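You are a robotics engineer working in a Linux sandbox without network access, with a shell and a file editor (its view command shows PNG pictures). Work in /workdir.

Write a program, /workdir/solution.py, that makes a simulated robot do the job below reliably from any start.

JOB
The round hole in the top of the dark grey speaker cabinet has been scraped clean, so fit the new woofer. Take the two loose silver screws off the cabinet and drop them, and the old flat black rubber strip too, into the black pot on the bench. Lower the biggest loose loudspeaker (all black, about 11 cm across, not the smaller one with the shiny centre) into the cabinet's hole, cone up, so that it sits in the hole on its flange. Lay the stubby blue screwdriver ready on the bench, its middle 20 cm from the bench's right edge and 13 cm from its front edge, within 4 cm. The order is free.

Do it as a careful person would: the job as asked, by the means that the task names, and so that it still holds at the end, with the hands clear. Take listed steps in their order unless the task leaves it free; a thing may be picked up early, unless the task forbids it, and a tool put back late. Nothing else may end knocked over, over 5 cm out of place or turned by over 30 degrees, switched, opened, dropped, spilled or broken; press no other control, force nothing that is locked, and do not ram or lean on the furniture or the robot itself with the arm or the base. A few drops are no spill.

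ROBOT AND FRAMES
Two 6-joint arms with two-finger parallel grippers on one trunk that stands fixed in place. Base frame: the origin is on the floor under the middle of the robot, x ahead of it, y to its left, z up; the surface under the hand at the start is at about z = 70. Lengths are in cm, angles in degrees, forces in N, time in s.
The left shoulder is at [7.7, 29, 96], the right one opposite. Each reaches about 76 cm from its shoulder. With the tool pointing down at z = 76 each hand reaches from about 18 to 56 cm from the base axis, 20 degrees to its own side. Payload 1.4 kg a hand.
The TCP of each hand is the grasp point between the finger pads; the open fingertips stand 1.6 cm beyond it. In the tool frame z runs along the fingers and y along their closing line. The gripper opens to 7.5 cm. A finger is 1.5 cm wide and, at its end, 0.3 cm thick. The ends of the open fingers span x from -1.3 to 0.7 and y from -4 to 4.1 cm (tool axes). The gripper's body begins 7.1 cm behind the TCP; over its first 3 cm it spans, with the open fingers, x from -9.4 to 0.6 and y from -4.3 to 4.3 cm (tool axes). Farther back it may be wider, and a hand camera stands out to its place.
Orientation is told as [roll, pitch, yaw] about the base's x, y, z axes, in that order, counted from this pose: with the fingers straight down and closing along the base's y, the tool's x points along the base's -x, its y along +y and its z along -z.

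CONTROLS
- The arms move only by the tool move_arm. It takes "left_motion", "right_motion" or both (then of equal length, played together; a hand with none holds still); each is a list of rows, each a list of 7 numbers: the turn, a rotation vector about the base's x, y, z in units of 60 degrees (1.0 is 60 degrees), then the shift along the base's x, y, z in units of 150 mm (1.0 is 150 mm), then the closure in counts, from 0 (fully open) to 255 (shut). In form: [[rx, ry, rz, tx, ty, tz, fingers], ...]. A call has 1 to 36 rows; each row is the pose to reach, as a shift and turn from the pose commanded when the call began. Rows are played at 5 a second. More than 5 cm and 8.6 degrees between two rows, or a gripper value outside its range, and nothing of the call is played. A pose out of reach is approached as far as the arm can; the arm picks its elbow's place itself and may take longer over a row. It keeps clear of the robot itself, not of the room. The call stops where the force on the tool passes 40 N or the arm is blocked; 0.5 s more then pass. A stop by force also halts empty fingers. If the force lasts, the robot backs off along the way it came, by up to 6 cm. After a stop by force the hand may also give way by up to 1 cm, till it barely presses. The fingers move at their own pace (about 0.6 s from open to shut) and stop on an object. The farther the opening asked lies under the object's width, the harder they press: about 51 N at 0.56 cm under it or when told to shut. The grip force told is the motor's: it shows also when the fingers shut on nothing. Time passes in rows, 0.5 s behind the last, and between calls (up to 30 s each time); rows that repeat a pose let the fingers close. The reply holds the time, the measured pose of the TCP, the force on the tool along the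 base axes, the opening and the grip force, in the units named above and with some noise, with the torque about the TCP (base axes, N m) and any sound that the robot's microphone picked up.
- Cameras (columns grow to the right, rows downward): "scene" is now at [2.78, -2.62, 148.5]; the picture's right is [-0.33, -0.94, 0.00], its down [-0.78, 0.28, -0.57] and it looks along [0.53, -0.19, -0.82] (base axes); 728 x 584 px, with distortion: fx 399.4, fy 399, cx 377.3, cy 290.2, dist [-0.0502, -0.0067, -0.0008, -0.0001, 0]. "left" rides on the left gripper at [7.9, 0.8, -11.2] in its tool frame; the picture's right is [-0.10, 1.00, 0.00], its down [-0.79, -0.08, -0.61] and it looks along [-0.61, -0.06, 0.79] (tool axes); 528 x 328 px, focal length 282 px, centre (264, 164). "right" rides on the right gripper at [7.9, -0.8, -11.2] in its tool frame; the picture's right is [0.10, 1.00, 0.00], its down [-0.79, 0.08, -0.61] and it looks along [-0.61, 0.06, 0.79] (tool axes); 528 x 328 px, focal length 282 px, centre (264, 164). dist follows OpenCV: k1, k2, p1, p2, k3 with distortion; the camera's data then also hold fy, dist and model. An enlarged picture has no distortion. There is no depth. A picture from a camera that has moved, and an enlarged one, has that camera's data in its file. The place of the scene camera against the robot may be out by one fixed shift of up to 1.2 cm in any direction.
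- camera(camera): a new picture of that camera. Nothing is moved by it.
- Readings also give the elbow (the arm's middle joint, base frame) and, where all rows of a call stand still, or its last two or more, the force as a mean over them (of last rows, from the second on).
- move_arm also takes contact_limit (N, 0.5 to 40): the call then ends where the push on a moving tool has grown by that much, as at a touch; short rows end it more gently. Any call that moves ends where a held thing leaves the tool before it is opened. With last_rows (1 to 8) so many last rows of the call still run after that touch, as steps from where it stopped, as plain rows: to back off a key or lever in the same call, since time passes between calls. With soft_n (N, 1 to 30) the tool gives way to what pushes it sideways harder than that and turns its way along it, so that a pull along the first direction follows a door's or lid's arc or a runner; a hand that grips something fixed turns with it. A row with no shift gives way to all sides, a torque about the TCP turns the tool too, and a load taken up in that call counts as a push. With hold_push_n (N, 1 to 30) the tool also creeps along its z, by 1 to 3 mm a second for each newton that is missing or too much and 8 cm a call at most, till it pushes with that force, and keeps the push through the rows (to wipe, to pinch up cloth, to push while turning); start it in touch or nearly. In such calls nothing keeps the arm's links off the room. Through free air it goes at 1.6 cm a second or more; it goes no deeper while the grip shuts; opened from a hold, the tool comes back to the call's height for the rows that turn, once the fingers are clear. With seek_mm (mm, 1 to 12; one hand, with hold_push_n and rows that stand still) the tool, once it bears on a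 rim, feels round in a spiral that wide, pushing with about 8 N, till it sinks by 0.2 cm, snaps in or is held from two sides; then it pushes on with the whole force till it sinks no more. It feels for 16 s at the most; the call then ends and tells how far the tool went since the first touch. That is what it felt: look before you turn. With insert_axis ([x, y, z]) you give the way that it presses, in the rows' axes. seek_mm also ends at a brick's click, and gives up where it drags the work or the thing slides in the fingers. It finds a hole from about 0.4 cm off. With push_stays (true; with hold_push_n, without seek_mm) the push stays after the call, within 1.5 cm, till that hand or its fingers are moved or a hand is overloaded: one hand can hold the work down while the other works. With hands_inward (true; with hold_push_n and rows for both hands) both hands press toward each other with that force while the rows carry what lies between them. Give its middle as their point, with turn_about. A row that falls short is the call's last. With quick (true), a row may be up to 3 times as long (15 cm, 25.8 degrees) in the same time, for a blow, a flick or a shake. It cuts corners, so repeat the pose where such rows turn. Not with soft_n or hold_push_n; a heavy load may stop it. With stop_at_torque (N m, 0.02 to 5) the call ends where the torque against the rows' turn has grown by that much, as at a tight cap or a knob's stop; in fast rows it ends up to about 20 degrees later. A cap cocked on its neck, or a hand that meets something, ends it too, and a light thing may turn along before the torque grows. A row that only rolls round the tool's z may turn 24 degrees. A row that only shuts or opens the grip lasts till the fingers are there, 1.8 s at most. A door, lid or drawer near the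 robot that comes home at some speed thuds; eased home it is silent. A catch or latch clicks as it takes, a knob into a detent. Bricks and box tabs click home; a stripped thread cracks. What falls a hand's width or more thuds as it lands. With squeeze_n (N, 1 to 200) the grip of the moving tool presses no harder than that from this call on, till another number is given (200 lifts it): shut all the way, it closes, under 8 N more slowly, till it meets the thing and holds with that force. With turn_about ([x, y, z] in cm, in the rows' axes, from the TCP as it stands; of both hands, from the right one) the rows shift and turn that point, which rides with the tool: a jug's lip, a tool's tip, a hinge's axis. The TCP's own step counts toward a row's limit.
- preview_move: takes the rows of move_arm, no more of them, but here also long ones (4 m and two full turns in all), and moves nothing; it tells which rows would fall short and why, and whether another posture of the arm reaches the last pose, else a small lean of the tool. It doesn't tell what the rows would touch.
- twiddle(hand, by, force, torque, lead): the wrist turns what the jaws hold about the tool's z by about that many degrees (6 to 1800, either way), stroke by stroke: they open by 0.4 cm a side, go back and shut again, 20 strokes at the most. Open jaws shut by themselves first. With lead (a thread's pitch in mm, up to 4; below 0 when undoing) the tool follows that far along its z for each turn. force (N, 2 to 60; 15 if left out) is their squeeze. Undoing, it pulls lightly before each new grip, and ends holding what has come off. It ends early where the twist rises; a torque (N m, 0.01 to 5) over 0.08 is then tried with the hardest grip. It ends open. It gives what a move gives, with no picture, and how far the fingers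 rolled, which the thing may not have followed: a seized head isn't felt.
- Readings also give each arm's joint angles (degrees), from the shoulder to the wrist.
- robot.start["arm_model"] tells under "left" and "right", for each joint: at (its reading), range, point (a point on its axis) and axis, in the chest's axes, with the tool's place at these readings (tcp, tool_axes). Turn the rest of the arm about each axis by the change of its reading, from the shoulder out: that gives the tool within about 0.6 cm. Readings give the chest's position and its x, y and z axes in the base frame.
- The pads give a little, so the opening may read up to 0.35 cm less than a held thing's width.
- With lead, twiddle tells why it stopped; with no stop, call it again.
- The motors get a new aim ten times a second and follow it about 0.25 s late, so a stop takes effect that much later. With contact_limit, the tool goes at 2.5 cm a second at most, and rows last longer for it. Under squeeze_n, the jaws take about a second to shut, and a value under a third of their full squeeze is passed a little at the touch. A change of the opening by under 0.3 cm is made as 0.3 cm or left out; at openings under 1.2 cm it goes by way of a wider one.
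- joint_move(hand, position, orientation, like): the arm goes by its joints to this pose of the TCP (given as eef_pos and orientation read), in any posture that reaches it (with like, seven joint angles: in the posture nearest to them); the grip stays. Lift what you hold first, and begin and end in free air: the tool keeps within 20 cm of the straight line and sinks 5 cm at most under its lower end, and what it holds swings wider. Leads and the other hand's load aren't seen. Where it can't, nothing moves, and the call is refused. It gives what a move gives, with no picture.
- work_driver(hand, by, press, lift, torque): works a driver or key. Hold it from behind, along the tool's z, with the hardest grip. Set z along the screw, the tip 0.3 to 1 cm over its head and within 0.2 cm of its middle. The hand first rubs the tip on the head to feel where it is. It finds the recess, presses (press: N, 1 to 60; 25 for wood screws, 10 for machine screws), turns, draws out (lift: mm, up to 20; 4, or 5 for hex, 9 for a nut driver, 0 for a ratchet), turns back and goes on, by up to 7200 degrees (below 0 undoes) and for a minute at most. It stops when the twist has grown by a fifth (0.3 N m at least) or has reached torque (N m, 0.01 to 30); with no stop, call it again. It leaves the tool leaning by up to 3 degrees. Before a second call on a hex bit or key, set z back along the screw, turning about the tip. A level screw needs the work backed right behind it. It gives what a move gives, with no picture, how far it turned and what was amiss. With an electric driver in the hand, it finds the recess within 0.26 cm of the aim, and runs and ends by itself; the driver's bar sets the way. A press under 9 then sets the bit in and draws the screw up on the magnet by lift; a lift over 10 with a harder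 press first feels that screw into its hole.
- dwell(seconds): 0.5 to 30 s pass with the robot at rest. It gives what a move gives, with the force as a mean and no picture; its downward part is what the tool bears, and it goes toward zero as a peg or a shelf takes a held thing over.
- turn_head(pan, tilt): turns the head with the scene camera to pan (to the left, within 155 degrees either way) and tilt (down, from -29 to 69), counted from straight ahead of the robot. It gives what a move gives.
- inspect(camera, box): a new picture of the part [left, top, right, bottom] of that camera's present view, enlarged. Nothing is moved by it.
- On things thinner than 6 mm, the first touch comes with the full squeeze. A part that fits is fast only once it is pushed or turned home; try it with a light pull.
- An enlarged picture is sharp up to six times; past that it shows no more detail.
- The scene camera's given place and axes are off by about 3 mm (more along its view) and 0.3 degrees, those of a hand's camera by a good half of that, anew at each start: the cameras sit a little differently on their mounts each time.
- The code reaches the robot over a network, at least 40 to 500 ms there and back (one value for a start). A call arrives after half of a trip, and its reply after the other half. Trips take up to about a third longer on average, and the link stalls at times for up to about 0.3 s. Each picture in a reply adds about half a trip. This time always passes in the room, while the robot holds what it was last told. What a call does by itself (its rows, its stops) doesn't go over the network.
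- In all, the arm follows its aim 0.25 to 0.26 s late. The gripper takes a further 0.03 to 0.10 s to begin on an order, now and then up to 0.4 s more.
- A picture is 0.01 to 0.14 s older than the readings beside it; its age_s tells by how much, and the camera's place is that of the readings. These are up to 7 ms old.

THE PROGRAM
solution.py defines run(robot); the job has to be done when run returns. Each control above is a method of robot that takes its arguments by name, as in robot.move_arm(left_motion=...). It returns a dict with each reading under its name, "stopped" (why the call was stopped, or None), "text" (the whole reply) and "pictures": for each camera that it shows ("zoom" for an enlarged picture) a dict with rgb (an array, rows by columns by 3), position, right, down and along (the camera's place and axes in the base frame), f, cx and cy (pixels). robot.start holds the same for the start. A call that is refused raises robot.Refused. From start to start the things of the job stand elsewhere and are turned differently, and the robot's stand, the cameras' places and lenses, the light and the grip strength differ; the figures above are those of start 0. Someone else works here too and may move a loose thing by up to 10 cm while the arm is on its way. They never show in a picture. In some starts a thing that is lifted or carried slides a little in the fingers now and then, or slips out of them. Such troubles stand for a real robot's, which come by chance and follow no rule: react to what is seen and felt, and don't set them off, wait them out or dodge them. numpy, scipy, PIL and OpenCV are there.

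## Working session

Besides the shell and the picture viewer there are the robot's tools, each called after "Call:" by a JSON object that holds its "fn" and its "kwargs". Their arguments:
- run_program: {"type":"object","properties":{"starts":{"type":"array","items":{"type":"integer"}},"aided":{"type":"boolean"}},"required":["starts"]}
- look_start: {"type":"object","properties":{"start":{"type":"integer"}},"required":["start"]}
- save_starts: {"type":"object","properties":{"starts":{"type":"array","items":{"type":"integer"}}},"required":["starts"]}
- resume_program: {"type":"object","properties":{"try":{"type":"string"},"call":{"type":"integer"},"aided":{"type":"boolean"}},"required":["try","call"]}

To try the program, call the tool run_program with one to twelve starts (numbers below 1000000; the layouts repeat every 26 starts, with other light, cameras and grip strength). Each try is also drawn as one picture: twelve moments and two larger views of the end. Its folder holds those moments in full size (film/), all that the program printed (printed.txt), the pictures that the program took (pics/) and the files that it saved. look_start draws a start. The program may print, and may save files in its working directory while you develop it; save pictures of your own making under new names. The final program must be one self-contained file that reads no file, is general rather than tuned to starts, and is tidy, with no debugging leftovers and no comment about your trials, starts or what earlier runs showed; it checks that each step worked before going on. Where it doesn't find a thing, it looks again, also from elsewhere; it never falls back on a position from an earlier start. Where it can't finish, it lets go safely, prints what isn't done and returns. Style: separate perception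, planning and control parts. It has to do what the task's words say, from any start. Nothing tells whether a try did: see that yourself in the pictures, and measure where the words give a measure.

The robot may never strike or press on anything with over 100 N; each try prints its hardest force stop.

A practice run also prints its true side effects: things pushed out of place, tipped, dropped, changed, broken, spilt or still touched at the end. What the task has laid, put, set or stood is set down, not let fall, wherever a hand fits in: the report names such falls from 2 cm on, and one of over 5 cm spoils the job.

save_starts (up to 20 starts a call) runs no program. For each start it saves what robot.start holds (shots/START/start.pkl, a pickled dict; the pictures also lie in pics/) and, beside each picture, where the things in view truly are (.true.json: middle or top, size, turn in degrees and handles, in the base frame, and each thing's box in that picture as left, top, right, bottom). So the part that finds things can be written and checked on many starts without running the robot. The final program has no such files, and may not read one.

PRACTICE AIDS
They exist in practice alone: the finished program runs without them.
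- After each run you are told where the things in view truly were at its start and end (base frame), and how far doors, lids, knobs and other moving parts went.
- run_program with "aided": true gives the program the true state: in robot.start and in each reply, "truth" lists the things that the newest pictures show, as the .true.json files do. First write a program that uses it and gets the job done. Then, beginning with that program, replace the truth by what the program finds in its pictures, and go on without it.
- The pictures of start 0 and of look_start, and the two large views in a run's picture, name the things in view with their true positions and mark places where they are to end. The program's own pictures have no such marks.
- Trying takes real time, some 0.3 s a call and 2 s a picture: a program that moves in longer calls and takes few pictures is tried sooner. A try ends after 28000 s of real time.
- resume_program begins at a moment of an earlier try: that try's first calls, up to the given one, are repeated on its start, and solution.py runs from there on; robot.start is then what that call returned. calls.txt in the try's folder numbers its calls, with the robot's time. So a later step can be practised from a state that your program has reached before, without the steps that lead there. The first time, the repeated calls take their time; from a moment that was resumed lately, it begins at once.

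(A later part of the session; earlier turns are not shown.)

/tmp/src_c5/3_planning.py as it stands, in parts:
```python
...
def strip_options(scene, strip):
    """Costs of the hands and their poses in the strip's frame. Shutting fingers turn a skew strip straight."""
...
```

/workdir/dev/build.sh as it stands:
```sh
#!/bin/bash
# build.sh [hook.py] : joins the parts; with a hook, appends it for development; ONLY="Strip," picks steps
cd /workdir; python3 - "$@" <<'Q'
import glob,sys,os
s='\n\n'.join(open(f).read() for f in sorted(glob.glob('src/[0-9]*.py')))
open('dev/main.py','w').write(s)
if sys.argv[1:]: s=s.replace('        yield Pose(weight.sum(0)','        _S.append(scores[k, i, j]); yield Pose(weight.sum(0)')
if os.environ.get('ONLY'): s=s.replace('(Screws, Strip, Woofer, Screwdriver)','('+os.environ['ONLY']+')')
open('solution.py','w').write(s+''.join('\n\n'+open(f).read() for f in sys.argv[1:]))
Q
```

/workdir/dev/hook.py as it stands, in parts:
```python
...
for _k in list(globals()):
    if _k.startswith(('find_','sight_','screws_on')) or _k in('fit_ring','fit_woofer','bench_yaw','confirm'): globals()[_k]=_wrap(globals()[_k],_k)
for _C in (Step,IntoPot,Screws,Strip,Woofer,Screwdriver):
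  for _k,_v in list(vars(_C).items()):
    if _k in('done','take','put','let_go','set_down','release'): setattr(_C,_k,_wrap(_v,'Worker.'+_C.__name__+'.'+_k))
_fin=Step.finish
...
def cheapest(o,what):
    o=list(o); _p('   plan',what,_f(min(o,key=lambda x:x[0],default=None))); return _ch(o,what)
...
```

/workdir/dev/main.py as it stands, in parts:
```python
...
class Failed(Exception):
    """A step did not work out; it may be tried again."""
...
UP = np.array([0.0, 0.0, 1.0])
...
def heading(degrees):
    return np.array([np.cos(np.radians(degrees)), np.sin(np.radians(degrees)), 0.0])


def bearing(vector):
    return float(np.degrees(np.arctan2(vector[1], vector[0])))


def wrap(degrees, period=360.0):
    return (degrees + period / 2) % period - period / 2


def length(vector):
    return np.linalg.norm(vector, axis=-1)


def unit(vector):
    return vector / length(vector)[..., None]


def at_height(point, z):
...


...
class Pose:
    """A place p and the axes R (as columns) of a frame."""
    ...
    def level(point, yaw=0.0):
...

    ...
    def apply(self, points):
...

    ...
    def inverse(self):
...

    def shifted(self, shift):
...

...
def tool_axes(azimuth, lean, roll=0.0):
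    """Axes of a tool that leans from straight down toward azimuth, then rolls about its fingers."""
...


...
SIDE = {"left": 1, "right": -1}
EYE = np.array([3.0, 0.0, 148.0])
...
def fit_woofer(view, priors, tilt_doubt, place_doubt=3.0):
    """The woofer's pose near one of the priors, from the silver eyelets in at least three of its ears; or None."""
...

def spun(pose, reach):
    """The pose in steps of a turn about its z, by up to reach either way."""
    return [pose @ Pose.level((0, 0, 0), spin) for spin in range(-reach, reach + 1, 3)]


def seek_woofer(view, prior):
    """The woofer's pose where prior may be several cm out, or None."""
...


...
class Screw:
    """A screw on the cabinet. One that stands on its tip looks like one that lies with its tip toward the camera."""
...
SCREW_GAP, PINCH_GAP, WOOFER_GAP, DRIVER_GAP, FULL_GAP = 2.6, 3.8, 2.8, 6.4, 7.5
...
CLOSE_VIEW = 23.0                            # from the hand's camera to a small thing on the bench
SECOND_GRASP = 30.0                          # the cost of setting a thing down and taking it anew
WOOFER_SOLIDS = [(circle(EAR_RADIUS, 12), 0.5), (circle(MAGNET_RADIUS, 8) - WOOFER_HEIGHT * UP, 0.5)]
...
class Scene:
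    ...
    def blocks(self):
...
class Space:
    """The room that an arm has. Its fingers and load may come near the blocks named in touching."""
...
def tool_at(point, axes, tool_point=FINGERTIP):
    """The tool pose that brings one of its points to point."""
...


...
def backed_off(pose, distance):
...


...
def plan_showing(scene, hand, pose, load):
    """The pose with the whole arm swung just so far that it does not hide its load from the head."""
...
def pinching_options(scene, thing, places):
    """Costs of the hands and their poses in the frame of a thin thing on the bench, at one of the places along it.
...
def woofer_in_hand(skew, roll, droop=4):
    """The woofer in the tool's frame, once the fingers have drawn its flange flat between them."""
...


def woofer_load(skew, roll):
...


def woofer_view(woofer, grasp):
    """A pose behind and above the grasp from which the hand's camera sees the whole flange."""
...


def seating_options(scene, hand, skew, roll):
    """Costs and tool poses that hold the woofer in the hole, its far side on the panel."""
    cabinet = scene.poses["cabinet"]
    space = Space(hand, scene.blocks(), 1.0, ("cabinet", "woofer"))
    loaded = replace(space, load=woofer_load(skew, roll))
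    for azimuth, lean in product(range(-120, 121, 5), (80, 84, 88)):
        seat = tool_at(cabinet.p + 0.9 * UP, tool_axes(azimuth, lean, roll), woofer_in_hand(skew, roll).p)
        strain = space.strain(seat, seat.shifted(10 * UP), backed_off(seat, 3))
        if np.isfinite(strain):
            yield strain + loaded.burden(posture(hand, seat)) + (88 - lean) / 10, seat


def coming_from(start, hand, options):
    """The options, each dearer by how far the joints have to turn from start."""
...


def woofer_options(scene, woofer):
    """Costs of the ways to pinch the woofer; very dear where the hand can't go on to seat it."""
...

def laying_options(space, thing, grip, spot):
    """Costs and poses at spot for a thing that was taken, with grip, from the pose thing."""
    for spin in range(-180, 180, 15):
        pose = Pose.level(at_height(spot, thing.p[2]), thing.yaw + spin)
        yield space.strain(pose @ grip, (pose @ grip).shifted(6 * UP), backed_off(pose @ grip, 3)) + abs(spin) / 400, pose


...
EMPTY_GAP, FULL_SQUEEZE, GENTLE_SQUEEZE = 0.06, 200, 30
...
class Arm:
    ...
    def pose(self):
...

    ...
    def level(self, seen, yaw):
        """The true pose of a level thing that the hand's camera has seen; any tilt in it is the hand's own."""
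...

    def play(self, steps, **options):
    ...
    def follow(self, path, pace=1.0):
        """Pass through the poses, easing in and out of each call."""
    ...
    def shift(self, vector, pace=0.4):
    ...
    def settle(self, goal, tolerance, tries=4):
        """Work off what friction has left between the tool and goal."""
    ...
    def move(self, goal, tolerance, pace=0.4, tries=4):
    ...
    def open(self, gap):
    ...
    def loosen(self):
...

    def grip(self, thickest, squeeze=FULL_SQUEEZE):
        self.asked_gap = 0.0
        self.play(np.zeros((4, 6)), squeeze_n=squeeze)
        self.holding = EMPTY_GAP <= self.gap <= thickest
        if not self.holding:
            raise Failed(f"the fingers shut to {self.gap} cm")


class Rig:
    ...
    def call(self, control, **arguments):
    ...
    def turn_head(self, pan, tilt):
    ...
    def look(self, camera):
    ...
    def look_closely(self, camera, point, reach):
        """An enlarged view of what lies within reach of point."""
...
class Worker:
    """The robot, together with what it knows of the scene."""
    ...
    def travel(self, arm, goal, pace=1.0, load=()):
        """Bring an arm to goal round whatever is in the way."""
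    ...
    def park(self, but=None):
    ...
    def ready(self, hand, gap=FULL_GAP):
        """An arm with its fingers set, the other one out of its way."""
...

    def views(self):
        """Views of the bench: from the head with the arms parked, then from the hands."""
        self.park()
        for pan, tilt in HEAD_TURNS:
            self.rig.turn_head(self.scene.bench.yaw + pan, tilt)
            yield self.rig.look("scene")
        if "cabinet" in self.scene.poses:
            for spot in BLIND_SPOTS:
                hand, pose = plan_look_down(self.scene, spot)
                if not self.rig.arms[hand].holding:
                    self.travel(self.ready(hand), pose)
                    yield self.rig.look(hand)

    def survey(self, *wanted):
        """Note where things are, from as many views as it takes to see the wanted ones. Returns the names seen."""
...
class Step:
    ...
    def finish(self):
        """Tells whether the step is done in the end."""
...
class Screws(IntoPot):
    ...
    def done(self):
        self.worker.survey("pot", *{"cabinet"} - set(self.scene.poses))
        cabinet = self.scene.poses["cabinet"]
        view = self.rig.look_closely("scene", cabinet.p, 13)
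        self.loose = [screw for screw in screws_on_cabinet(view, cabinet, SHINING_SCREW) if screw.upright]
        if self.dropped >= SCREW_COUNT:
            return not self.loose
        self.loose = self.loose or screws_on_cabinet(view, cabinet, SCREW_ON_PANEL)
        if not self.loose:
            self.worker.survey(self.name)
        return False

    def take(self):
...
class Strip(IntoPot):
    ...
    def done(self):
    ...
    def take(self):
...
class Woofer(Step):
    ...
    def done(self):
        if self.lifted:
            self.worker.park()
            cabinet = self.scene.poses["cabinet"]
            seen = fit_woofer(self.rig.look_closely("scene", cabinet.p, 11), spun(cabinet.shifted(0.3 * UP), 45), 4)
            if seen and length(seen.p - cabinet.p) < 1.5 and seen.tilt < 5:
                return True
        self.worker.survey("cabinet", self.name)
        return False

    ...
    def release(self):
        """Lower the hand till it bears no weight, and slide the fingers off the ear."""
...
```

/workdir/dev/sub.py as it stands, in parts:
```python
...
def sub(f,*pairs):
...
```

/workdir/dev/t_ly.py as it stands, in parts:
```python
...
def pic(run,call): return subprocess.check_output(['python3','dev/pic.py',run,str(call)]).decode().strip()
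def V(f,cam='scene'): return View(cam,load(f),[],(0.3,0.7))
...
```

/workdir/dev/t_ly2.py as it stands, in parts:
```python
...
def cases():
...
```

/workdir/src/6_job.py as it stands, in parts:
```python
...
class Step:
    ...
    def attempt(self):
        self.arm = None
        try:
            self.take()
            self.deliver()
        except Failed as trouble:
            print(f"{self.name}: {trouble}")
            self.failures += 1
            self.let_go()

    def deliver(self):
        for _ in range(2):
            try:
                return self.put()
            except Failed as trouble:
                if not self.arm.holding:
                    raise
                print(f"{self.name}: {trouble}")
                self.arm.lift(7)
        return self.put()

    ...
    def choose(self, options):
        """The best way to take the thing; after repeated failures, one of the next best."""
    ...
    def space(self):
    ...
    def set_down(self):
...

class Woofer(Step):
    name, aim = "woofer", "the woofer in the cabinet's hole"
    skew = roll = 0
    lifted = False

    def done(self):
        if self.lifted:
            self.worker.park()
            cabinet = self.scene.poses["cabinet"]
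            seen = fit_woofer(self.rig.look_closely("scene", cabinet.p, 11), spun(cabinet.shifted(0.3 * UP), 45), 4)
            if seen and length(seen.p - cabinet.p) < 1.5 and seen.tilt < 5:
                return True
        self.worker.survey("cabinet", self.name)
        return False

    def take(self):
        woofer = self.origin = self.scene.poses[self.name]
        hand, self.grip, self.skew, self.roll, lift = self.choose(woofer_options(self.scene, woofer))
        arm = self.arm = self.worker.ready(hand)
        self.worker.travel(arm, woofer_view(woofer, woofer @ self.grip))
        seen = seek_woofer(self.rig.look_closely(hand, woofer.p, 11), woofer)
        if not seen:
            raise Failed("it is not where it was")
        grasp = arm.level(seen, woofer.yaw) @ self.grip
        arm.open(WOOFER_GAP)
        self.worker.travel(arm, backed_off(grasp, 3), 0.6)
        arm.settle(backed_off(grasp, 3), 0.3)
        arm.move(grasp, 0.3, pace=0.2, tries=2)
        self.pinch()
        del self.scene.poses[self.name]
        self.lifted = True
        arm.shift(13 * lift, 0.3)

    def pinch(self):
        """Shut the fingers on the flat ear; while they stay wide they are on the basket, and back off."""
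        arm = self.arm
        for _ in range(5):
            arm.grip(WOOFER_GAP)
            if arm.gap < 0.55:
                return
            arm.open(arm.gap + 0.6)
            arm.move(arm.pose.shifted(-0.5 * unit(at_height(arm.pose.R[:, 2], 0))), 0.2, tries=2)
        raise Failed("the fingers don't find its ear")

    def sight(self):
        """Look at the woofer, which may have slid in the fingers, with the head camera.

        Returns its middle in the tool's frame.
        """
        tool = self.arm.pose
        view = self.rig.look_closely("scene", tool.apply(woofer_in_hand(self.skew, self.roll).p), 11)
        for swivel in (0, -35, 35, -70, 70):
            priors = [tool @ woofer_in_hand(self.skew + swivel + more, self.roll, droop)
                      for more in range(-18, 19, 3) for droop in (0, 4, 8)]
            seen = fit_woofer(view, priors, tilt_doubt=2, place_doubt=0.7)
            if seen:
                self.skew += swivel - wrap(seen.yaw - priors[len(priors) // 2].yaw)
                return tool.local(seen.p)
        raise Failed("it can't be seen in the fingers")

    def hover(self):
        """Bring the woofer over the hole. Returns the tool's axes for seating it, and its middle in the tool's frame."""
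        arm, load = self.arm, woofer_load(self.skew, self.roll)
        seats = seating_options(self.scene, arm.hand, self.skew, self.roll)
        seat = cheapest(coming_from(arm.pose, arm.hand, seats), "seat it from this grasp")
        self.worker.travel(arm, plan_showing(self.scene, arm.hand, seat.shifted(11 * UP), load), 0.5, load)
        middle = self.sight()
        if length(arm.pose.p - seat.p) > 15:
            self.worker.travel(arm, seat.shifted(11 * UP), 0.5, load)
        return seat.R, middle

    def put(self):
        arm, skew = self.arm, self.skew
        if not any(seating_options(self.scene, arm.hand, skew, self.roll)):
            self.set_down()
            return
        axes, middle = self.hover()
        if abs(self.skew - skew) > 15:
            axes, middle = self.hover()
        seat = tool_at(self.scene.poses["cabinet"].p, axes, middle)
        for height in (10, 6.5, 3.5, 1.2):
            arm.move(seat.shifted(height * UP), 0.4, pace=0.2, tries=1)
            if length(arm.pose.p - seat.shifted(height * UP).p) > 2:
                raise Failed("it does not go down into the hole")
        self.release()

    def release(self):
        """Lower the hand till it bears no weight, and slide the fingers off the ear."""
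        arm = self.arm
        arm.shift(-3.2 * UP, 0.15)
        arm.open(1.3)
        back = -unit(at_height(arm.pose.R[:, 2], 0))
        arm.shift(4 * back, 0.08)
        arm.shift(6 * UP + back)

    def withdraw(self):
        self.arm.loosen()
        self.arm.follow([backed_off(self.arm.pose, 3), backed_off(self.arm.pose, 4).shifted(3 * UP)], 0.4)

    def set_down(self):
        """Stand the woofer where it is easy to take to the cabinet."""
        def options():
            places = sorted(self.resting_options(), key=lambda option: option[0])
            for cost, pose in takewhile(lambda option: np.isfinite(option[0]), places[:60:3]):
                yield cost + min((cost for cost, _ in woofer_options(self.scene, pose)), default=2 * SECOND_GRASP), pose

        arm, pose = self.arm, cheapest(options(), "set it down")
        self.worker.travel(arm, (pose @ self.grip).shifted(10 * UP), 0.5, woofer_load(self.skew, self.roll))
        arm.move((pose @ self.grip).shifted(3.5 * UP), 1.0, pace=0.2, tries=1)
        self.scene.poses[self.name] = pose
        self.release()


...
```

Call:
{"fn": "run_program", "kwargs": {"starts": [111,117], "aided": true}}

```text
start 111: the program crashed; ended at 101 s after 45 calls; force stops 0; side effects: none; picture: runs/033_start111/film.png
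truly, at the start (base frame, cm): black rubber strip middle [22.7, 11.7, 70.1], turned -10.0 degrees; black pot top [37.7, 17.5, 70.4], turned 36.0 degrees; new four-inch woofer middle [28.0, -6.1, 72.4], turned -91.0 degrees; round woofer hole top [58.8, -8.7, 82.3], turned -54.0 degrees; stubby screwdriver middle [38.5, -18.1, 71.6], turned -27.0 degrees; repair bench top top [51.5, 34.8, 70.0], turned -90.0 degrees; low black pot middle [37.7, 17.5, 74.3], turned 36.0 degrees; terminal tag middle [56.4, 21.8, 75.1], turned -40.0 degrees; pink repair ticket middle [49.0, -3.8, 70.1], its own corners [[50.1, -0.2, 70.0], [45.3, -3.8, 70.0], [47.9, -7.4, 70.0], [52.7, -3.9, 70.0]], 100% lying open; subwoofer cabinet middle [60.7, -7.3, 80.8], turned -54.0 degrees; amplifier board middle [55.6, 29.7, 76.6], turned -90.0 degrees; three-inch woofer middle [59.9, 24.4, 76.7], turned -78.0 degrees; radio volume knob middle [54.1, 41.0, 80.6], turned to 0.0 degrees (shut 0.0, open 270.0); radio tuning knob middle [54.1, 43.3, 80.6], turned to 0.0 degrees (shut 0.0, open 270.0); square speaker box middle [60.5, 25.3, 72.6], turned -90.0 degrees; black speaker wire middle [60.9, 5.8, 72.4]
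truly, at the end (base frame, cm): black rubber strip middle [22.7, 11.7, 70.1], turned -10.0 degrees; black pot top [37.7, 17.5, 70.4], turned 36.0 degrees; new four-inch woofer middle [36.1, -9.6, 72.4], turned -94.0 degrees; round woofer hole top [58.8, -8.7, 82.3], turned -54.0 degrees; stubby screwdriver middle [38.5, -18.1, 71.6], turned -27.0 degrees; pink repair ticket middle [49.0, -3.8, 70.1], its own corners [[50.1, -0.2, 70.0], [45.3, -3.8, 70.0], [47.9, -7.4, 70.0], [52.7, -3.9, 70.0]], 100% lying open; low black pot middle [37.7, 17.5, 74.3], turned 36.0 degrees; subwoofer cabinet middle [60.7, -7.3, 80.8], turned -54.0 degrees; black speaker wire middle [60.9, 5.8, 72.4]; red speaker wire middle [60.9, 5.4, 72.3]; black flat screwdriver middle [68.3, -22.6, 72.9], turned -83.0 degrees; square speaker box middle [60.5, 25.3, 72.6], turned -90.0 degrees
truly, parts that move: radio volume knob turns from 0 (shut) to 270 (open) degrees: 0 at the start, 0 to 0 on the way, 0 at the end; radio tuning knob turns from 0 (shut) to 270 (open) degrees: 0 at the start, 0 to 0 on the way, 0 at the end
Traceback (most recent call last):
  File "solution.py", line 1640, in run
    try: _run(robot)
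         ~~~~^^^^^^^
  File "solution.py", line 1681, in _run
    W.pinch=pinch; W.lifted=False; W.done(); W.take(); shot('lift'); head(); arm=W.arm
                                             ~~~~~~^^
  File "solution.py", line 1618, in g
    try: r=f(*a,**k)
           ~^^^^^^^^
  File "solution.py", line 1475, in take
    self.pinch()
    ~~~~~~~~~~^^
  File "solution.py", line 1680, in pinch
    arm.grip(2.8); shot('shut')
    ~~~~~~~~^^^^^
  File "solution.py", line 1087, in grip
    raise Failed(f"the fingers shut to {self.gap} cm")
<run_path>.Failed: the fingers shut to 0.0 cm

start 117: the program ran to its end; ended at 290 s after 108 calls; force stops 0; side effects: none; picture: runs/033_start117/film.png
truly, at the start (base frame, cm): black rubber strip middle [38.0, 2.1, 70.1], turned 58.0 degrees; black pot top [43.7, 13.0, 70.4], turned -11.0 degrees; new four-inch woofer middle [32.2, -17.1, 72.4], turned -124.0 degrees; round woofer hole top [68.8, -8.7, 82.3], turned -54.0 degrees; stubby screwdriver middle [46.5, -17.8, 71.6], turned -143.0 degrees; repair bench top top [61.5, 34.8, 70.0], turned -90.0 degrees; low black pot middle [43.7, 13.0, 74.3], turned -11.0 degrees; iron socket switch middle [27.2, -10.0, 61.1], turned to -12.0 degrees (shut -12.0, open 12.0)
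truly, at the end (base frame, cm): black rubber strip middle [38.0, 2.1, 70.1], turned 58.0 degrees; new four-inch woofer middle [30.3, -17.5, 72.4], turned -132.0 degrees; round woofer hole top [68.8, -8.7, 82.3], turned -54.0 degrees; stubby screwdriver middle [46.5, -17.8, 71.6], turned -143.0 degrees; iron socket switch middle [27.2, -10.0, 61.1], turned to -12.0 degrees (shut -12.0, open 12.0); low black pot middle [43.7, 13.0, 74.3], turned -11.0 degrees; pink repair ticket middle [59.0, -3.8, 70.1], its own corners [[60.1, -0.2, 70.0], [55.3, -3.8, 70.0], [57.9, -7.4, 70.0], [62.7, -3.9, 70.0]], 100% lying open; right bench drawer middle [42.5, 18.0, 59.7], slid to 0.0 (shut 0.0, open 28.0); subwoofer cabinet middle [70.7, -7.3, 80.8], turned -54.0 degrees
truly, parts that move: iron socket switch turns from -12 (shut) to 12 (open) degrees: -12 at the start, -12 to -12 on the way, -12 at the end; right bench drawer slides from 0 (shut) to 280 (open) mm: 0 at the start, 0 to 0 on the way, 0 at the end; radio volume knob turns from 0 (shut) to 270 (open) degrees: 0 at the start, 0 to 0 on the way, 0 at the end; radio tuning knob turns from 0 (shut) to 270 (open) degrees: 0 at the start, 0 to 0 on the way, 0 at the end; radio tone knob turns from 0 (shut) to 270 (open) degrees: 0 at the start, 0 to 0 on the way, 0 at the end
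```

```bash
cd /workdir && python3 -c "
import cv2,numpy as np
cv2.imwrite('/tmp/m.png',np.vstack([cv2.imread(f'runs/033_start{s}/shots.png') for s in (111,117)]))"; grep "squeeze\|TRUE new" runs/033_start117/log.txt | sed 's/  */ /g' | cut -c1-110 | head -24
```

```text
 [18] l 4r [0. 0. 0.] -> [ 31.21 -11.25 76.61] az-89/70 F [0.2, -0.9, 1.4] gap 0.25 squeeze_n
 TRUE new four-inch woofer [32.1, -17.8, 73.1] -127.0 14
 TRUE new four-inch woofer [30.7, -13.8, 78.5] -129.0 34
 TRUE new four-inch woofer [32.0, -17.8, 72.4] -132.0 0
 [45] l 4r [ 0.08 -1.66 2.08] -> [ 31.65 -13.15 77.67] az-88/68 F [-1.0, 2.1, -0.3] gap 0.16 squeeze_n
 [46] l 4r [0. 0. 0.] -> [ 31.65 -13.16 77.67] az-88/68 F [-0.7, 1.3, -0.1] gap 0.16 squeeze_n
 TRUE new four-inch woofer [32.0, -18.9, 73.4] -136.0 21
 TRUE new four-inch woofer [30.7, -15.7, 79.8] -138.0 34
 TRUE new four-inch woofer [30.7, -15.7, 79.9] -138.0 34
 TRUE new four-inch woofer [31.8, -17.8, 72.4] -139.0 0
 [71] l 4r [0. 0. 0.] -> [ 32.14 -11.87 76.33] az-84/74 F [-0.7, -0.5, 1.7] gap 0.23 squeeze_n
 TRUE new four-inch woofer [31.7, -18.4, 73.0] -141.0 12
 TRUE new four-inch woofer [30.3, -14.8, 78.4] -141.0 29
 TRUE new four-inch woofer [30.4, -17.5, 72.4] -130.0 0
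 [98] l 4r [-0.15 -1.66 2.08] -> [ 29.56 -12.58 77.71] az-97/69 F [0.6, 0.0, -0.1] gap 0.16 squeeze_n
 [99] l 4r [0. 0. 0.] -> [ 29.56 -12.58 77.71] az-97/69 F [0.0, 1.9, 0.4] gap 0.16 squeeze_n
 TRUE new four-inch woofer [30.1, -18.6, 73.4] -133.0 21
 TRUE new four-inch woofer [29.3, -15.7, 80.4] -134.0 34
```

View /tmp/m.png

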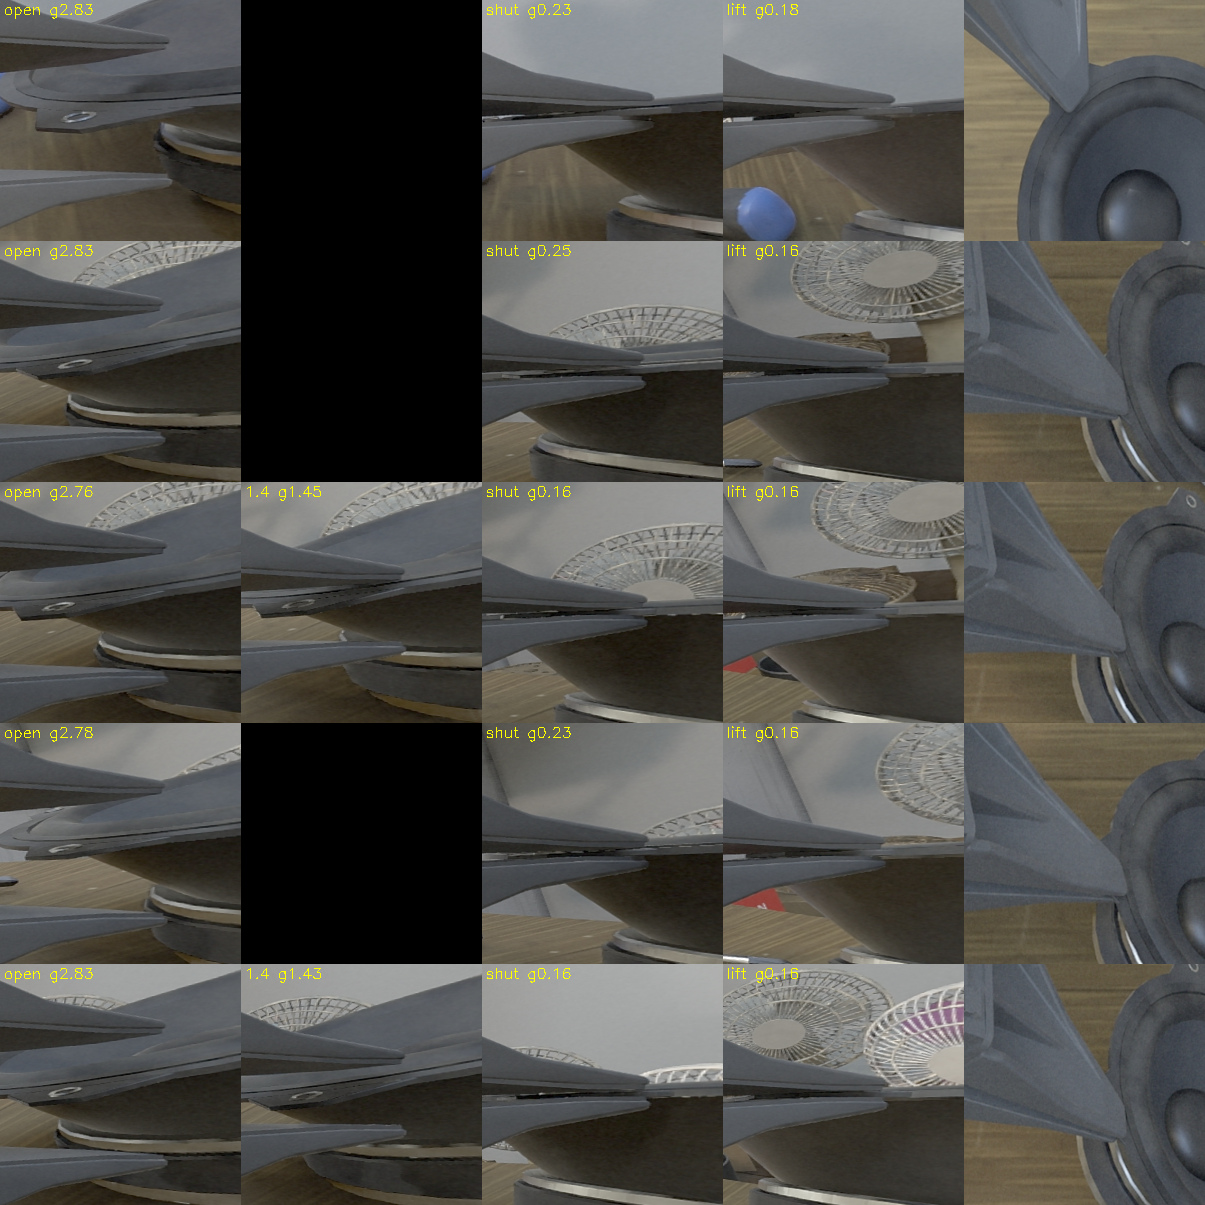

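```bash
cd /workdir && cat > dev/x3.py <<'Q'
def _run(robot):
    w=Worker(robot); W=Woofer(w); rig=w.rig; shots=[]
    def shot(tag):
        arm=W.arm; v=rig.look(arm.hand)
        i=(255*(np.rot90(v.rgb[:,:,::-1],1 if W.roll>0 else -1)/255)**.6).astype(np.uint8)[200:460,:].copy()
        cv2.putText(i,f'{tag} g{arm.gap} t{rig.readings["time_s"]}',(3,14),0,.5,(0,255,255),1)
        for x in range(0,328,40): i[:,x]=i[:,x]//2+(0,60,0)
        shots.append(i)
    for n in range(3):
        def pinch():
            arm=W.arm
            if n:
                arm.open(1.4); rise=-arm.pose.R[2,2]; arm.asked_gap=0.0
                step=np.r_[0,0,0,rise*(5*UP+4*unit(at_height(arm.pose.R[:,2],0)))]
                arm.play([step*k for k in (.3,.65,1,1)],squeeze_n=200)
            arm.grip(2.8)
        W.pinch=pinch; W.lifted=False; W.done(); W.take(); shot('lift'); arm=W.arm; P=arm.pose
        rig.call('dwell',seconds=15); shot('wait')
        load=woofer_load(W.skew,W.roll); seat=cheapest(seating_options(w.scene,arm.hand,W.skew,W.roll),'x')
        w.travel(arm,seat.shifted(15*UP),.5,load); shot('there'); rig.call('dwell',seconds=15); shot('wait')
        w.travel(arm,P,.5,load); shot('back')
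        cv2.imwrite('shots.png',np.vstack([np.hstack(shots[k:k+5]) for k in range(0,len(shots),5)]))
        arm.move((W.origin@W.grip).shifted(3.5*UP),1.0,pace=.2,tries=1); w.scene.poses['woofer']=W.origin; W.release()
Q
bash dev/build.sh dev/hook.py dev/x3.py
```

```text
(no output)
```

Call:
{"fn": "resume_program", "kwargs": {"try": "032_start117", "call": 106, "aided": true}}

```text
start 117: the program ran to its end; ended at 586 s after 96 calls; force stops 0; side effects: none; picture: runs/034_start117/film.png
truly, at the start (base frame, cm): black rubber strip middle [38.0, 2.1, 70.1], turned 58.0 degrees; black pot top [43.7, 13.0, 70.4], turned -11.0 degrees; new four-inch woofer middle [32.2, -17.1, 72.4], turned -124.0 degrees; round woofer hole top [68.8, -8.7, 82.3], turned -54.0 degrees; stubby screwdriver middle [46.5, -17.8, 71.6], turned -143.0 degrees; repair bench top top [61.5, 34.8, 70.0], turned -90.0 degrees; low black pot middle [43.7, 13.0, 74.3], turned -11.0 degrees; iron socket switch middle [27.2, -10.0, 61.1], turned to -12.0 degrees (shut -12.0, open 12.0)
truly, at the end (base frame, cm): new four-inch woofer middle [29.3, -18.8, 72.4], turned -121.0 degrees; round woofer hole top [68.8, -8.7, 82.3], turned -54.0 degrees; stubby screwdriver middle [46.5, -17.8, 71.6], turned -143.0 degrees; iron socket switch middle [27.2, -10.0, 61.1], turned to -12.0 degrees (shut -12.0, open 12.0); low black pot middle [43.7, 13.0, 74.3], turned -11.0 degrees; pink repair ticket middle [59.0, -3.8, 70.1], its own corners [[60.1, -0.2, 70.0], [55.3, -3.8, 70.0], [57.9, -7.4, 70.0], [62.7, -3.9, 70.0]], 100% lying open; right bench drawer middle [42.5, 18.0, 59.7], slid to 0.0 (shut 0.0, open 28.0); subwoofer cabinet middle [70.7, -7.3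, 80.8], turned -54.0 degrees
truly, parts that move: iron socket switch turns from -12 (shut) to 12 (open) degrees: -12 at the start, -12 to -12 on the way, -12 at the end; right bench drawer slides from 0 (shut) to 280 (open) mm: 0 at the start, 0 to 0 on the way, 0 at the end; radio volume knob turns from 0 (shut) to 270 (open) degrees: 0 at the start, 0 to 0 on the way, 0 at the end; radio tuning knob turns from 0 (shut) to 270 (open) degrees: 0 at the start, 0 to 0 on the way, 0 at the end; radio tone knob turns from 0 (shut) to 270 (open) degrees: 0 at the start, 0 to 0 on the way, 0 at the end; radio mode slider slides from 0 (shut) to 12 (open) mm: 0 at the start, 0 to 0 on the way, 0 at the end
```

View /workdir/runs/034_start117/shots.png

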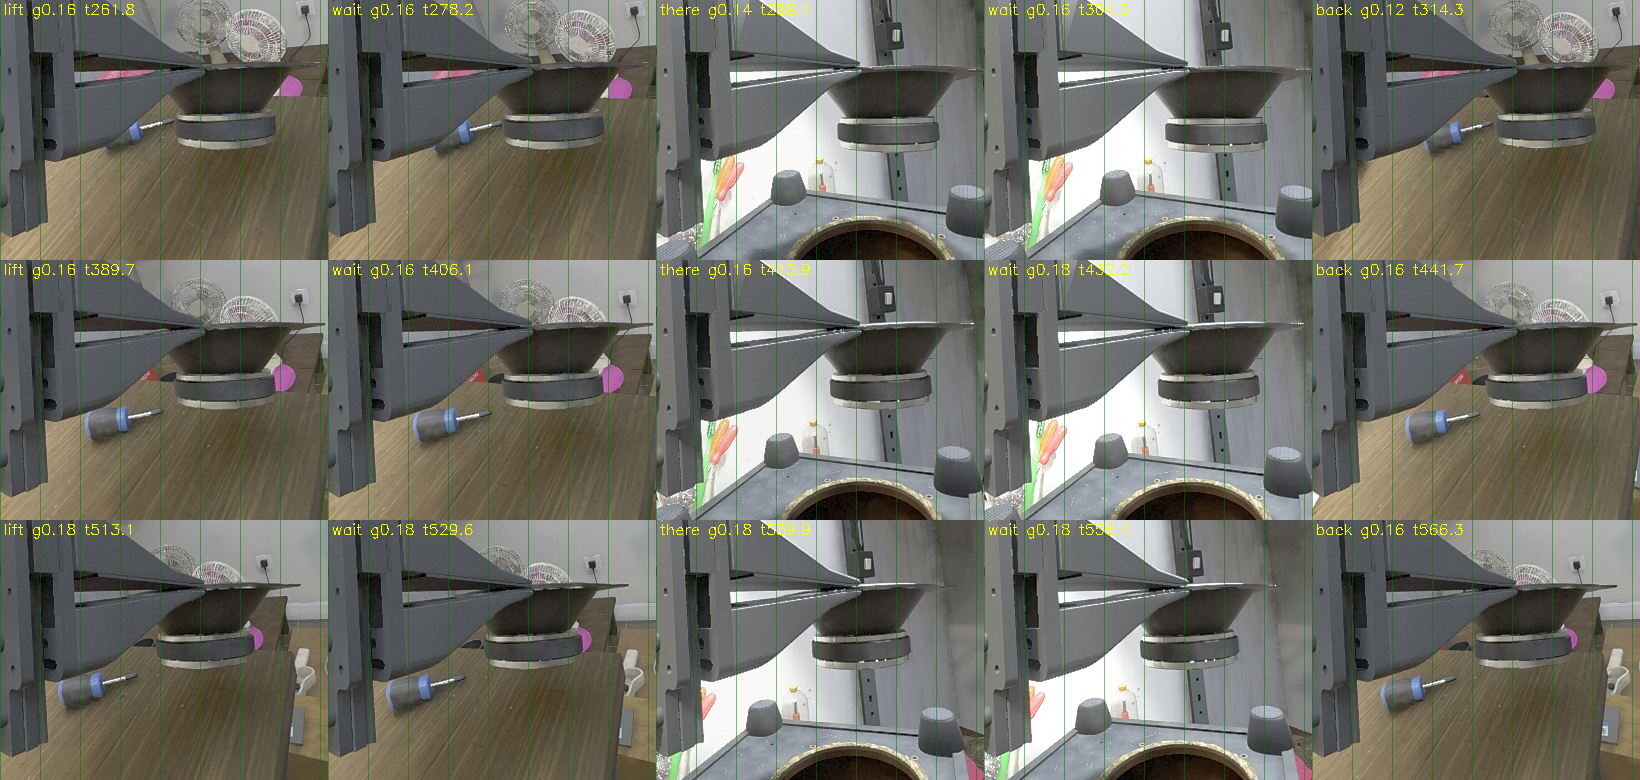

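```bash
cd /workdir && python3 - <<'Q'
import sys; sys.path.insert(0,'dev')
from sub import *
put('4','    def grip','''
    def grip(self, thickest, squeeze=FULL_SQUEEZE, shift=(0, 0, 0)):
        """Shut the fingers on a thing, moving by shift meanwhile."""
        self.asked_gap = 0.0
        self.play(np.outer((0.3, 0.65, 1, 1, 1), (0, 0, 0, *shift)), squeeze_n=squeeze)
        self.holding = EMPTY_GAP <= self.gap <= thickest
        if not self.holding:
            raise Failed(f"the fingers shut to {self.gap} cm")
''')
sub('2',('''def spun(''','''def hole_filling(view, cabinet):
    """The share of the cabinet's hole in which something grey shows in place of the dark inside."""
    plan, points = view.plan(cabinet, 7.5, 0.25)
    radii = length(points - cabinet.p)
    light, cool, _ = (plan[radii < 4.3] - np.nanmedian(plan[(6.5 < radii) & (radii < 7.5)], axis=0)).T
    return np.mean((light > -0.9) & (cool > -0.3))


def spun('''))
sub('3',('''def laying_options''','''def nudging_options(scene, best_azimuth):
    """Costs of the hands and their paths for pushing in over the rim of the hole."""
    hole = scene.poses["cabinet"].p
    for hand, azimuth, lean, roll in product(SIDE, range(-120, 121, 10), (70, 80), (-90, 0, 90)):
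        path = [tool_at(hole + height * UP - out * heading(azimuth), tool_axes(azimuth, lean, roll))
                for out, height in ((10, 6), (8, 1.8), (2, 1.8))]
        strain = Space(hand, scene.blocks(), 0.0, ("woofer",)).strain(*path)
        yield strain + abs(wrap(azimuth - best_azimuth)) / 10, (hand, path)


def laying_options'''),
('strain = space.strain(seat, seat.shifted(10 * UP), backed_off(seat, 3))','strain = space.strain(seat, seat.shifted(HOVER * UP), backed_off(seat, 3))'),
('SECOND_GRASP = ','HOVER = 15.0                                 # so high the woofer clears the cabinet, though the arm sags\nSECOND_GRASP = '))
sub('6',('''            self.take()
            self.deliver()
        except''','''            self.act()
        except'''),('''    def deliver(self):
        for _''','''    def act(self):
        self.take()
        for _'''))
s=open('src/6_job.py').read(); i=s.index('class Woofer'); j=s.index('    def release')
s=s[:i]+'''class Woofer(Step):
    name, aim, attempts = "woofer", "the woofer in the cabinet's hole", 5
    skew = roll = azimuth = 0       # of the hand that holds it
    lifted = askew = False

    def done(self):
        if self.lifted:
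            self.worker.survey()
            cabinet = self.scene.poses["cabinet"]
            view = self.rig.look_closely("scene", cabinet.p, 11)
            seen = fit_woofer(view, spun(cabinet.shifted(0.3 * UP), 45), 4)
            if seen and length(seen.p - cabinet.p) < 1.5 and seen.tilt < 5:
                return True
            self.askew = hole_filling(view, cabinet) > 0.3 and not self.askew
        if not self.askew:
            self.worker.survey("cabinet", self.name)
        return False

    def act(self):
        if self.askew:
            self.nudge()
        else:
            super().act()

    def take(self):
        woofer = self.origin = self.scene.poses[self.name]
        hand, self.grip, self.skew, self.roll, lift = self.choose(woofer_options(self.scene, woofer))
        arm = self.arm = self.worker.ready(hand)
        self.worker.travel(arm, woofer_view(woofer, woofer @ self.grip))
        seen = seek_woofer(self.rig.look_closely(hand, woofer.p, 11), woofer)
        if not seen:
            raise Failed("it is not where it was")
        grasp = arm.level(seen, woofer.yaw) @ self.grip
        arm.open(WOOFER_GAP)
        self.worker.travel(arm, backed_off(grasp, 3), 0.6)
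        arm.settle(backed_off(grasp, 3), 0.3)
        arm.move(grasp, 0.3, pace=0.2, tries=2)
        self.pinch()
        del self.scene.poses[self.name]
        self.lifted = True
        arm.shift(13 * lift, 0.3)

    def pinch(self):
        """Shut the fingers on the flat ear, going along as that tips the woofer.

        While they stay wide they are on the basket, and back off.
        """
        arm = self.arm
        ahead, slope = unit(at_height(arm.pose.R[:, 2], 0)), -arm.pose.R[2, 2]
        arm.open(1.4)
        arm.grip(WOOFER_GAP, shift=slope * (5 * UP + 4 * ahead))
        for _ in range(5):
            if arm.gap < 0.45:
                return
            arm.open(arm.gap + 0.6)
            arm.move(arm.pose.shifted(-0.5 * ahead), 0.2, tries=2)
            arm.grip(WOOFER_GAP)
        arm.loosen()
        raise Failed("the fingers don't find its ear")

    def sight(self):
        """The woofer's pose in the tool's frame, as the head camera sees it: it may have slid in the fingers."""
        tool, expected = self.arm.pose, woofer_in_hand(self.skew, self.roll)
        view = self.rig.look_closely("scene", tool.apply(expected.p), 11)
        for droop, swivel in product((4, 16), (0, -35, 35, -70, 70)):
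            priors = [tool @ woofer_in_hand(self.skew + swivel + spin, self.roll, droop + nod)
                      for spin, nod in product(range(-18, 19, 3), (-4, 0, 4))]
            seen = fit_woofer(view, priors, tilt_doubt=2, place_doubt=0.7)
            if seen:
                self.skew += swivel - wrap(seen.yaw - priors[len(priors) // 2].yaw)
                return tool.inverse() @ seen
        return expected

    def hover(self):
        """Bring the woofer over the hole. Returns the tool's axes for seating it, and its pose in the tool's frame."""
        arm, load = self.arm, woofer_load(self.skew, self.roll)
        seats = seating_options(self.scene, arm.hand, self.skew, self.roll)
        above = cheapest(coming_from(arm.pose, arm.hand, seats), "seat it from this grasp").shifted(HOVER * UP)
        self.azimuth = bearing(above.apply(woofer_in_hand(self.skew, self.roll).p) - above.p)
        self.worker.travel(arm, plan_showing(self.scene, arm.hand, above, load), 0.5, load)
        held = self.sight()
        if length((arm.pose.p - above.p)[:2]) > 6:
            self.worker.travel(arm, above, 0.5, load)
        return above.R, held

    def put(self):
        arm, skew = self.arm, self.skew
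        if not any(seating_options(self.scene, arm.hand, skew, self.roll)):
            self.set_down()
            return
        axes, held = self.hover()
        if abs(self.skew - skew) > 15:
            axes, held = self.hover()
        for height, depth in ((10, 4), (6.5, 4), (3.5, 2), (1.2, 0)):   # centre the part that is to pass the rim
            goal = tool_at(self.scene.poses["cabinet"].p + (height - depth) * UP, axes, held.apply(-depth * UP))
            arm.move(goal, 0.4, pace=0.2, tries=1)
            if length(arm.pose.p - goal.p) > 2:
                raise Failed("it does not go down into the hole")
        self.release()

    def nudge(self):
        """Push the magnet off the rim on the hand's side, where it lands if the woofer tips out of the fingers."""
        hand, (above, outside, inside) = self.choose(nudging_options(self.scene, self.azimuth))
        arm = self.arm = self.worker.ready(hand, 0.0)
        self.worker.travel(arm, above)
        arm.move(outside, 0.4)
        arm.follow([inside], 0.1)
        arm.follow([outside, above], 0.15)

'''+s[j:]
open('src/6_job.py','w').write(s)
sub('dev/hook.py',("'bench_yaw','confirm')","'bench_yaw','confirm','hole_filling')"),("'set_down','release')","'set_down','release','nudge')"))
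Q
bash dev/build.sh dev/hook.py; cat > /tmp/a.py <<'Q'
import sys; sys.path.insert(0,'/workdir/dev')
from t_ly2 import *
print(np.sort([hole_filling(V(c[2]),Pose.level(c[3],c[4])) for c in cases()])[-12:])
print(hole_filling(V(pic('032_start117',123)),Pose.level((68.2,-9,86.9),36)))
Q
python3 /tmp/a.py; cat dev/t_all.py | head -20; (time python3 dev/t_all.py) 2>&1 | cut -c1-130
```

```text
[0. 0. 0. 0. 0. 0. 0. 0. 0. 0. 0. 0.]
0.5466237942122186
import os,sys; os.environ['OMP_NUM_THREADS']='1'; sys.path.insert(0,'/workdir/dev')
from t_s import *
from multiprocessing import Pool
def f(s):
    if not full(s)['pot']: return ''
    F,sc=scene_of(s); b=lambda o:min(o,key=lambda x:x[0],default=(np.inf,'-'))
    S=[Screw(at_height(p,88.2),86.9,True) for p in F['screws']]
    r=[b(screw_options(sc,S[1],S[:1])),b(strip_options(sc,Pose.level(*F['strip']))),b(woofer_options(sc,sc.poses['woofer']))]
    del sc.poses['woofer']; r.append(b(screwdriver_options(sc,sc.poses['screwdriver'],F['goal'])))
    w=r[2][1]
    return f'{s}:'+' '.join(f'{w[0][0]}{c:.0f}' for c,w in r)+(f' W{180-w[1].tilt:.0f}/{w[2]}' if len(w)>1 else '')
if __name__=='__main__': print(' | '.join(Pool().map(f,range(26))))
multiprocessing.pool.RemoteTraceback: 
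"""
Traceback (most recent call last):
  File "/workdir/dev/t_all.py", line 8, in f
    r=[b(screw_options(sc,S[1],S[:1])),b(strip_options(sc,Pose.level(*F['strip']))),b(woofer_options(sc,sc.poses['woofer']))]
       ~^^^^^^^^^^^^^^^^^^^^^^^^^^^^^^
  File "/workdir/dev/t_all.py", line 6, in <lambda>
    F,sc=scene_of(s); b=lambda o:min(o,key=lambda x:x[0],default=(np.inf,'-'))
                                 ~~~^^^^^^^^^^^^^^^^^^^^^^^^^^^^^^^^^^^^^^^^^^
  File "/workdir/dev/main.py", line 877, in screw_options
    strain = space.strain(grasp, grasp.shifted(2 * UP), screw_view(head, grasp.R))
                                                        ~~~~~~~~~~^^^^^^^^^^^^^^^
  File "/workdir/dev/main.py", line 865, in screw_view
    return pose.shifted(max(0, head[2] + 6 - pose.apply(CAMERA)[2]) * UP)
                               ~~~~^^^
TypeError: 'float' object is not subscriptable
"""

The above exception was the direct cause of the following exception:

Traceback (most recent call last):
  File "/workdir/dev/t_all.py", line 12, in <module>
    if __name__=='__main__': print(' | '.join(Pool().map(f,range(26))))
                                              ~~~~~~~~~~^^^^^^^^^^^^^
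TypeError: 'float' object is not subscriptable

real	0m1.403s
user	0m1.722s
sys	0m0.084s
```

```bash
cd /workdir && python3 - <<'Q'
import sys; sys.path.insert(0,'dev')
from sub import *
sub('dev/t_all.py',("Screw(at_height(p,88.2),86.9,True)","Screw(None,at_height(p,88.2),True)"),("strip_options(sc,Pose.level(*F['strip']))","pinching_options(sc,Pose.level(*F['strip']),(-2,0,2))"))
sub('5',('''    def views(self):''','''    def inspect(self, point, reach):
        """An enlarged view from the head, which turns toward point unless it has that well in view."""
        sight, (pan, tilt) = unit(point - EYE), self.rig.readings["head pan, tilt"]
        if sight @ tool_axes(pan, 90 - tilt)[:, 2] < np.cos(np.radians(27)):
            self.rig.turn_head(bearing(sight), 50)
        return self.rig.look_closely("scene", point, reach)

    def views(self):'''))
sub('6',('self.rig.look_closely("scene", cabinet.p, 13)','self.worker.inspect(cabinet.p, 13)'),('self.rig.look_closely("scene", cabinet.p, 11)','self.worker.inspect(cabinet.p, 11)'),
('self.rig.look_closely("scene", tool.apply(expected.p), 11)','self.worker.inspect(tool.apply(expected.p), 11)'),('            self.worker.survey()\n','            self.worker.park()\n'))
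Q
bash dev/build.sh dev/hook.py; (time python3 dev/t_all.py) 2>&1 | head -3
cat > dev/x4.py <<'Q'
def _run(robot):
    w=Worker(robot); w.survey('pot'); w.scene.poses.setdefault('cabinet',Pose.level((68.2,-9,86.9),36)); W=Woofer(w); W.lifted=True; W.azimuth=-55
    print(W.finish())
Q
bash dev/build.sh dev/hook.py dev/x4.py
```

```text
0:l10 l7 l9 r4 W60/20 | 1:l9 l7 l7 r4 W65/0 | 2:r8 r6 l39 r10 W80/-30 | 3:l10 l7 l5 r4 W70/10 | 4:l11 l6 l10 r4 W60/10 | 5:l11 l6 l6 r4 W70/-10 | 6:l10 l11 l8 r4 W65/-20 | 7:l9 l12 l9 r4 W55/10 | 8:l10 l6 l5 r4 W70/0 | 9:l10 l8 l10 r4 W60/20 | 10:l11 l6 l7 r4 W65/20 | 11:l10 l9 l7 r4 W70/20 | 12:l11 l7 r7 r4 W70/20 | 13:l11 l6 l7 r4 W65/-10 | 14:l10 l6 l7 r4 W70/20 | 15:l11 l7 l8 r4 W60/-20 | 16:l9 l8 r12 r4 W55/20 | 17:l11 l8 l10 r4 W75/30 | 18:l11 l7 l5 r4 W70/0 | 19:l11 l9 l9 r4 W55/0 | 20:l10 l8 l7 r4 W60/0 | 21:l10 l6 l6 r4 W70/-10 |  | 23:l10 l6 r11 r4 W55/0 | 24:l11 l6 l8 r4 W60/10 | 25:l10 l6 l8 r4 W60/10

real	2m8.753s
```

Call:
{"fn": "resume_program", "kwargs": {"try": "032_start117", "call": 122, "aided": true}}

```text
start 117: the program ran to its end; ended at 405 s after 44 calls; force stops 0; side effects: none; picture: runs/035_start117/film.png
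truly, at the start (base frame, cm): black rubber strip middle [38.0, 2.1, 70.1], turned 58.0 degrees; black pot top [43.7, 13.0, 70.4], turned -11.0 degrees; new four-inch woofer middle [32.2, -17.1, 72.4], turned -124.0 degrees; round woofer hole top [68.8, -8.7, 82.3], turned -54.0 degrees; stubby screwdriver middle [46.5, -17.8, 71.6], turned -143.0 degrees; repair bench top top [61.5, 34.8, 70.0], turned -90.0 degrees; low black pot middle [43.7, 13.0, 74.3], turned -11.0 degrees; iron socket switch middle [27.2, -10.0, 61.1], turned to -12.0 degrees (shut -12.0, open 12.0)
truly, at the end (base frame, cm): black rubber strip middle [44.1, 13.1, 70.9], turned 160.0 degrees; black pot top [43.7, 13.0, 70.4], turned -11.0 degrees; new four-inch woofer middle [68.4, -8.5, 84.8], turned -105.0 degrees; stubby screwdriver middle [46.5, -17.8, 71.6], turned -143.0 degrees; repair bench top top [61.5, 34.8, 70.0], turned -90.0 degrees
truly, parts that move: iron socket switch turns from -12 (shut) to 12 (open) degrees: -12 at the start, -12 to -12 on the way, -12 at the end; right bench drawer slides from 0 (shut) to 280 (open) mm: 0 at the start, 0 to 0 on the way, 0 at the end; radio tuning knob turns from 0 (shut) to 270 (open) degrees: 0 at the start, 0 to 0 on the way, 0 at the end; radio tone knob turns from 0 (shut) to 270 (open) degrees: 0 at the start, 0 to 0 on the way, 0 at the end; radio volume knob turns from 0 (shut) to 270 (open) degrees: 0 at the start, 0 to 0 on the way, 0 at the end
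True
```

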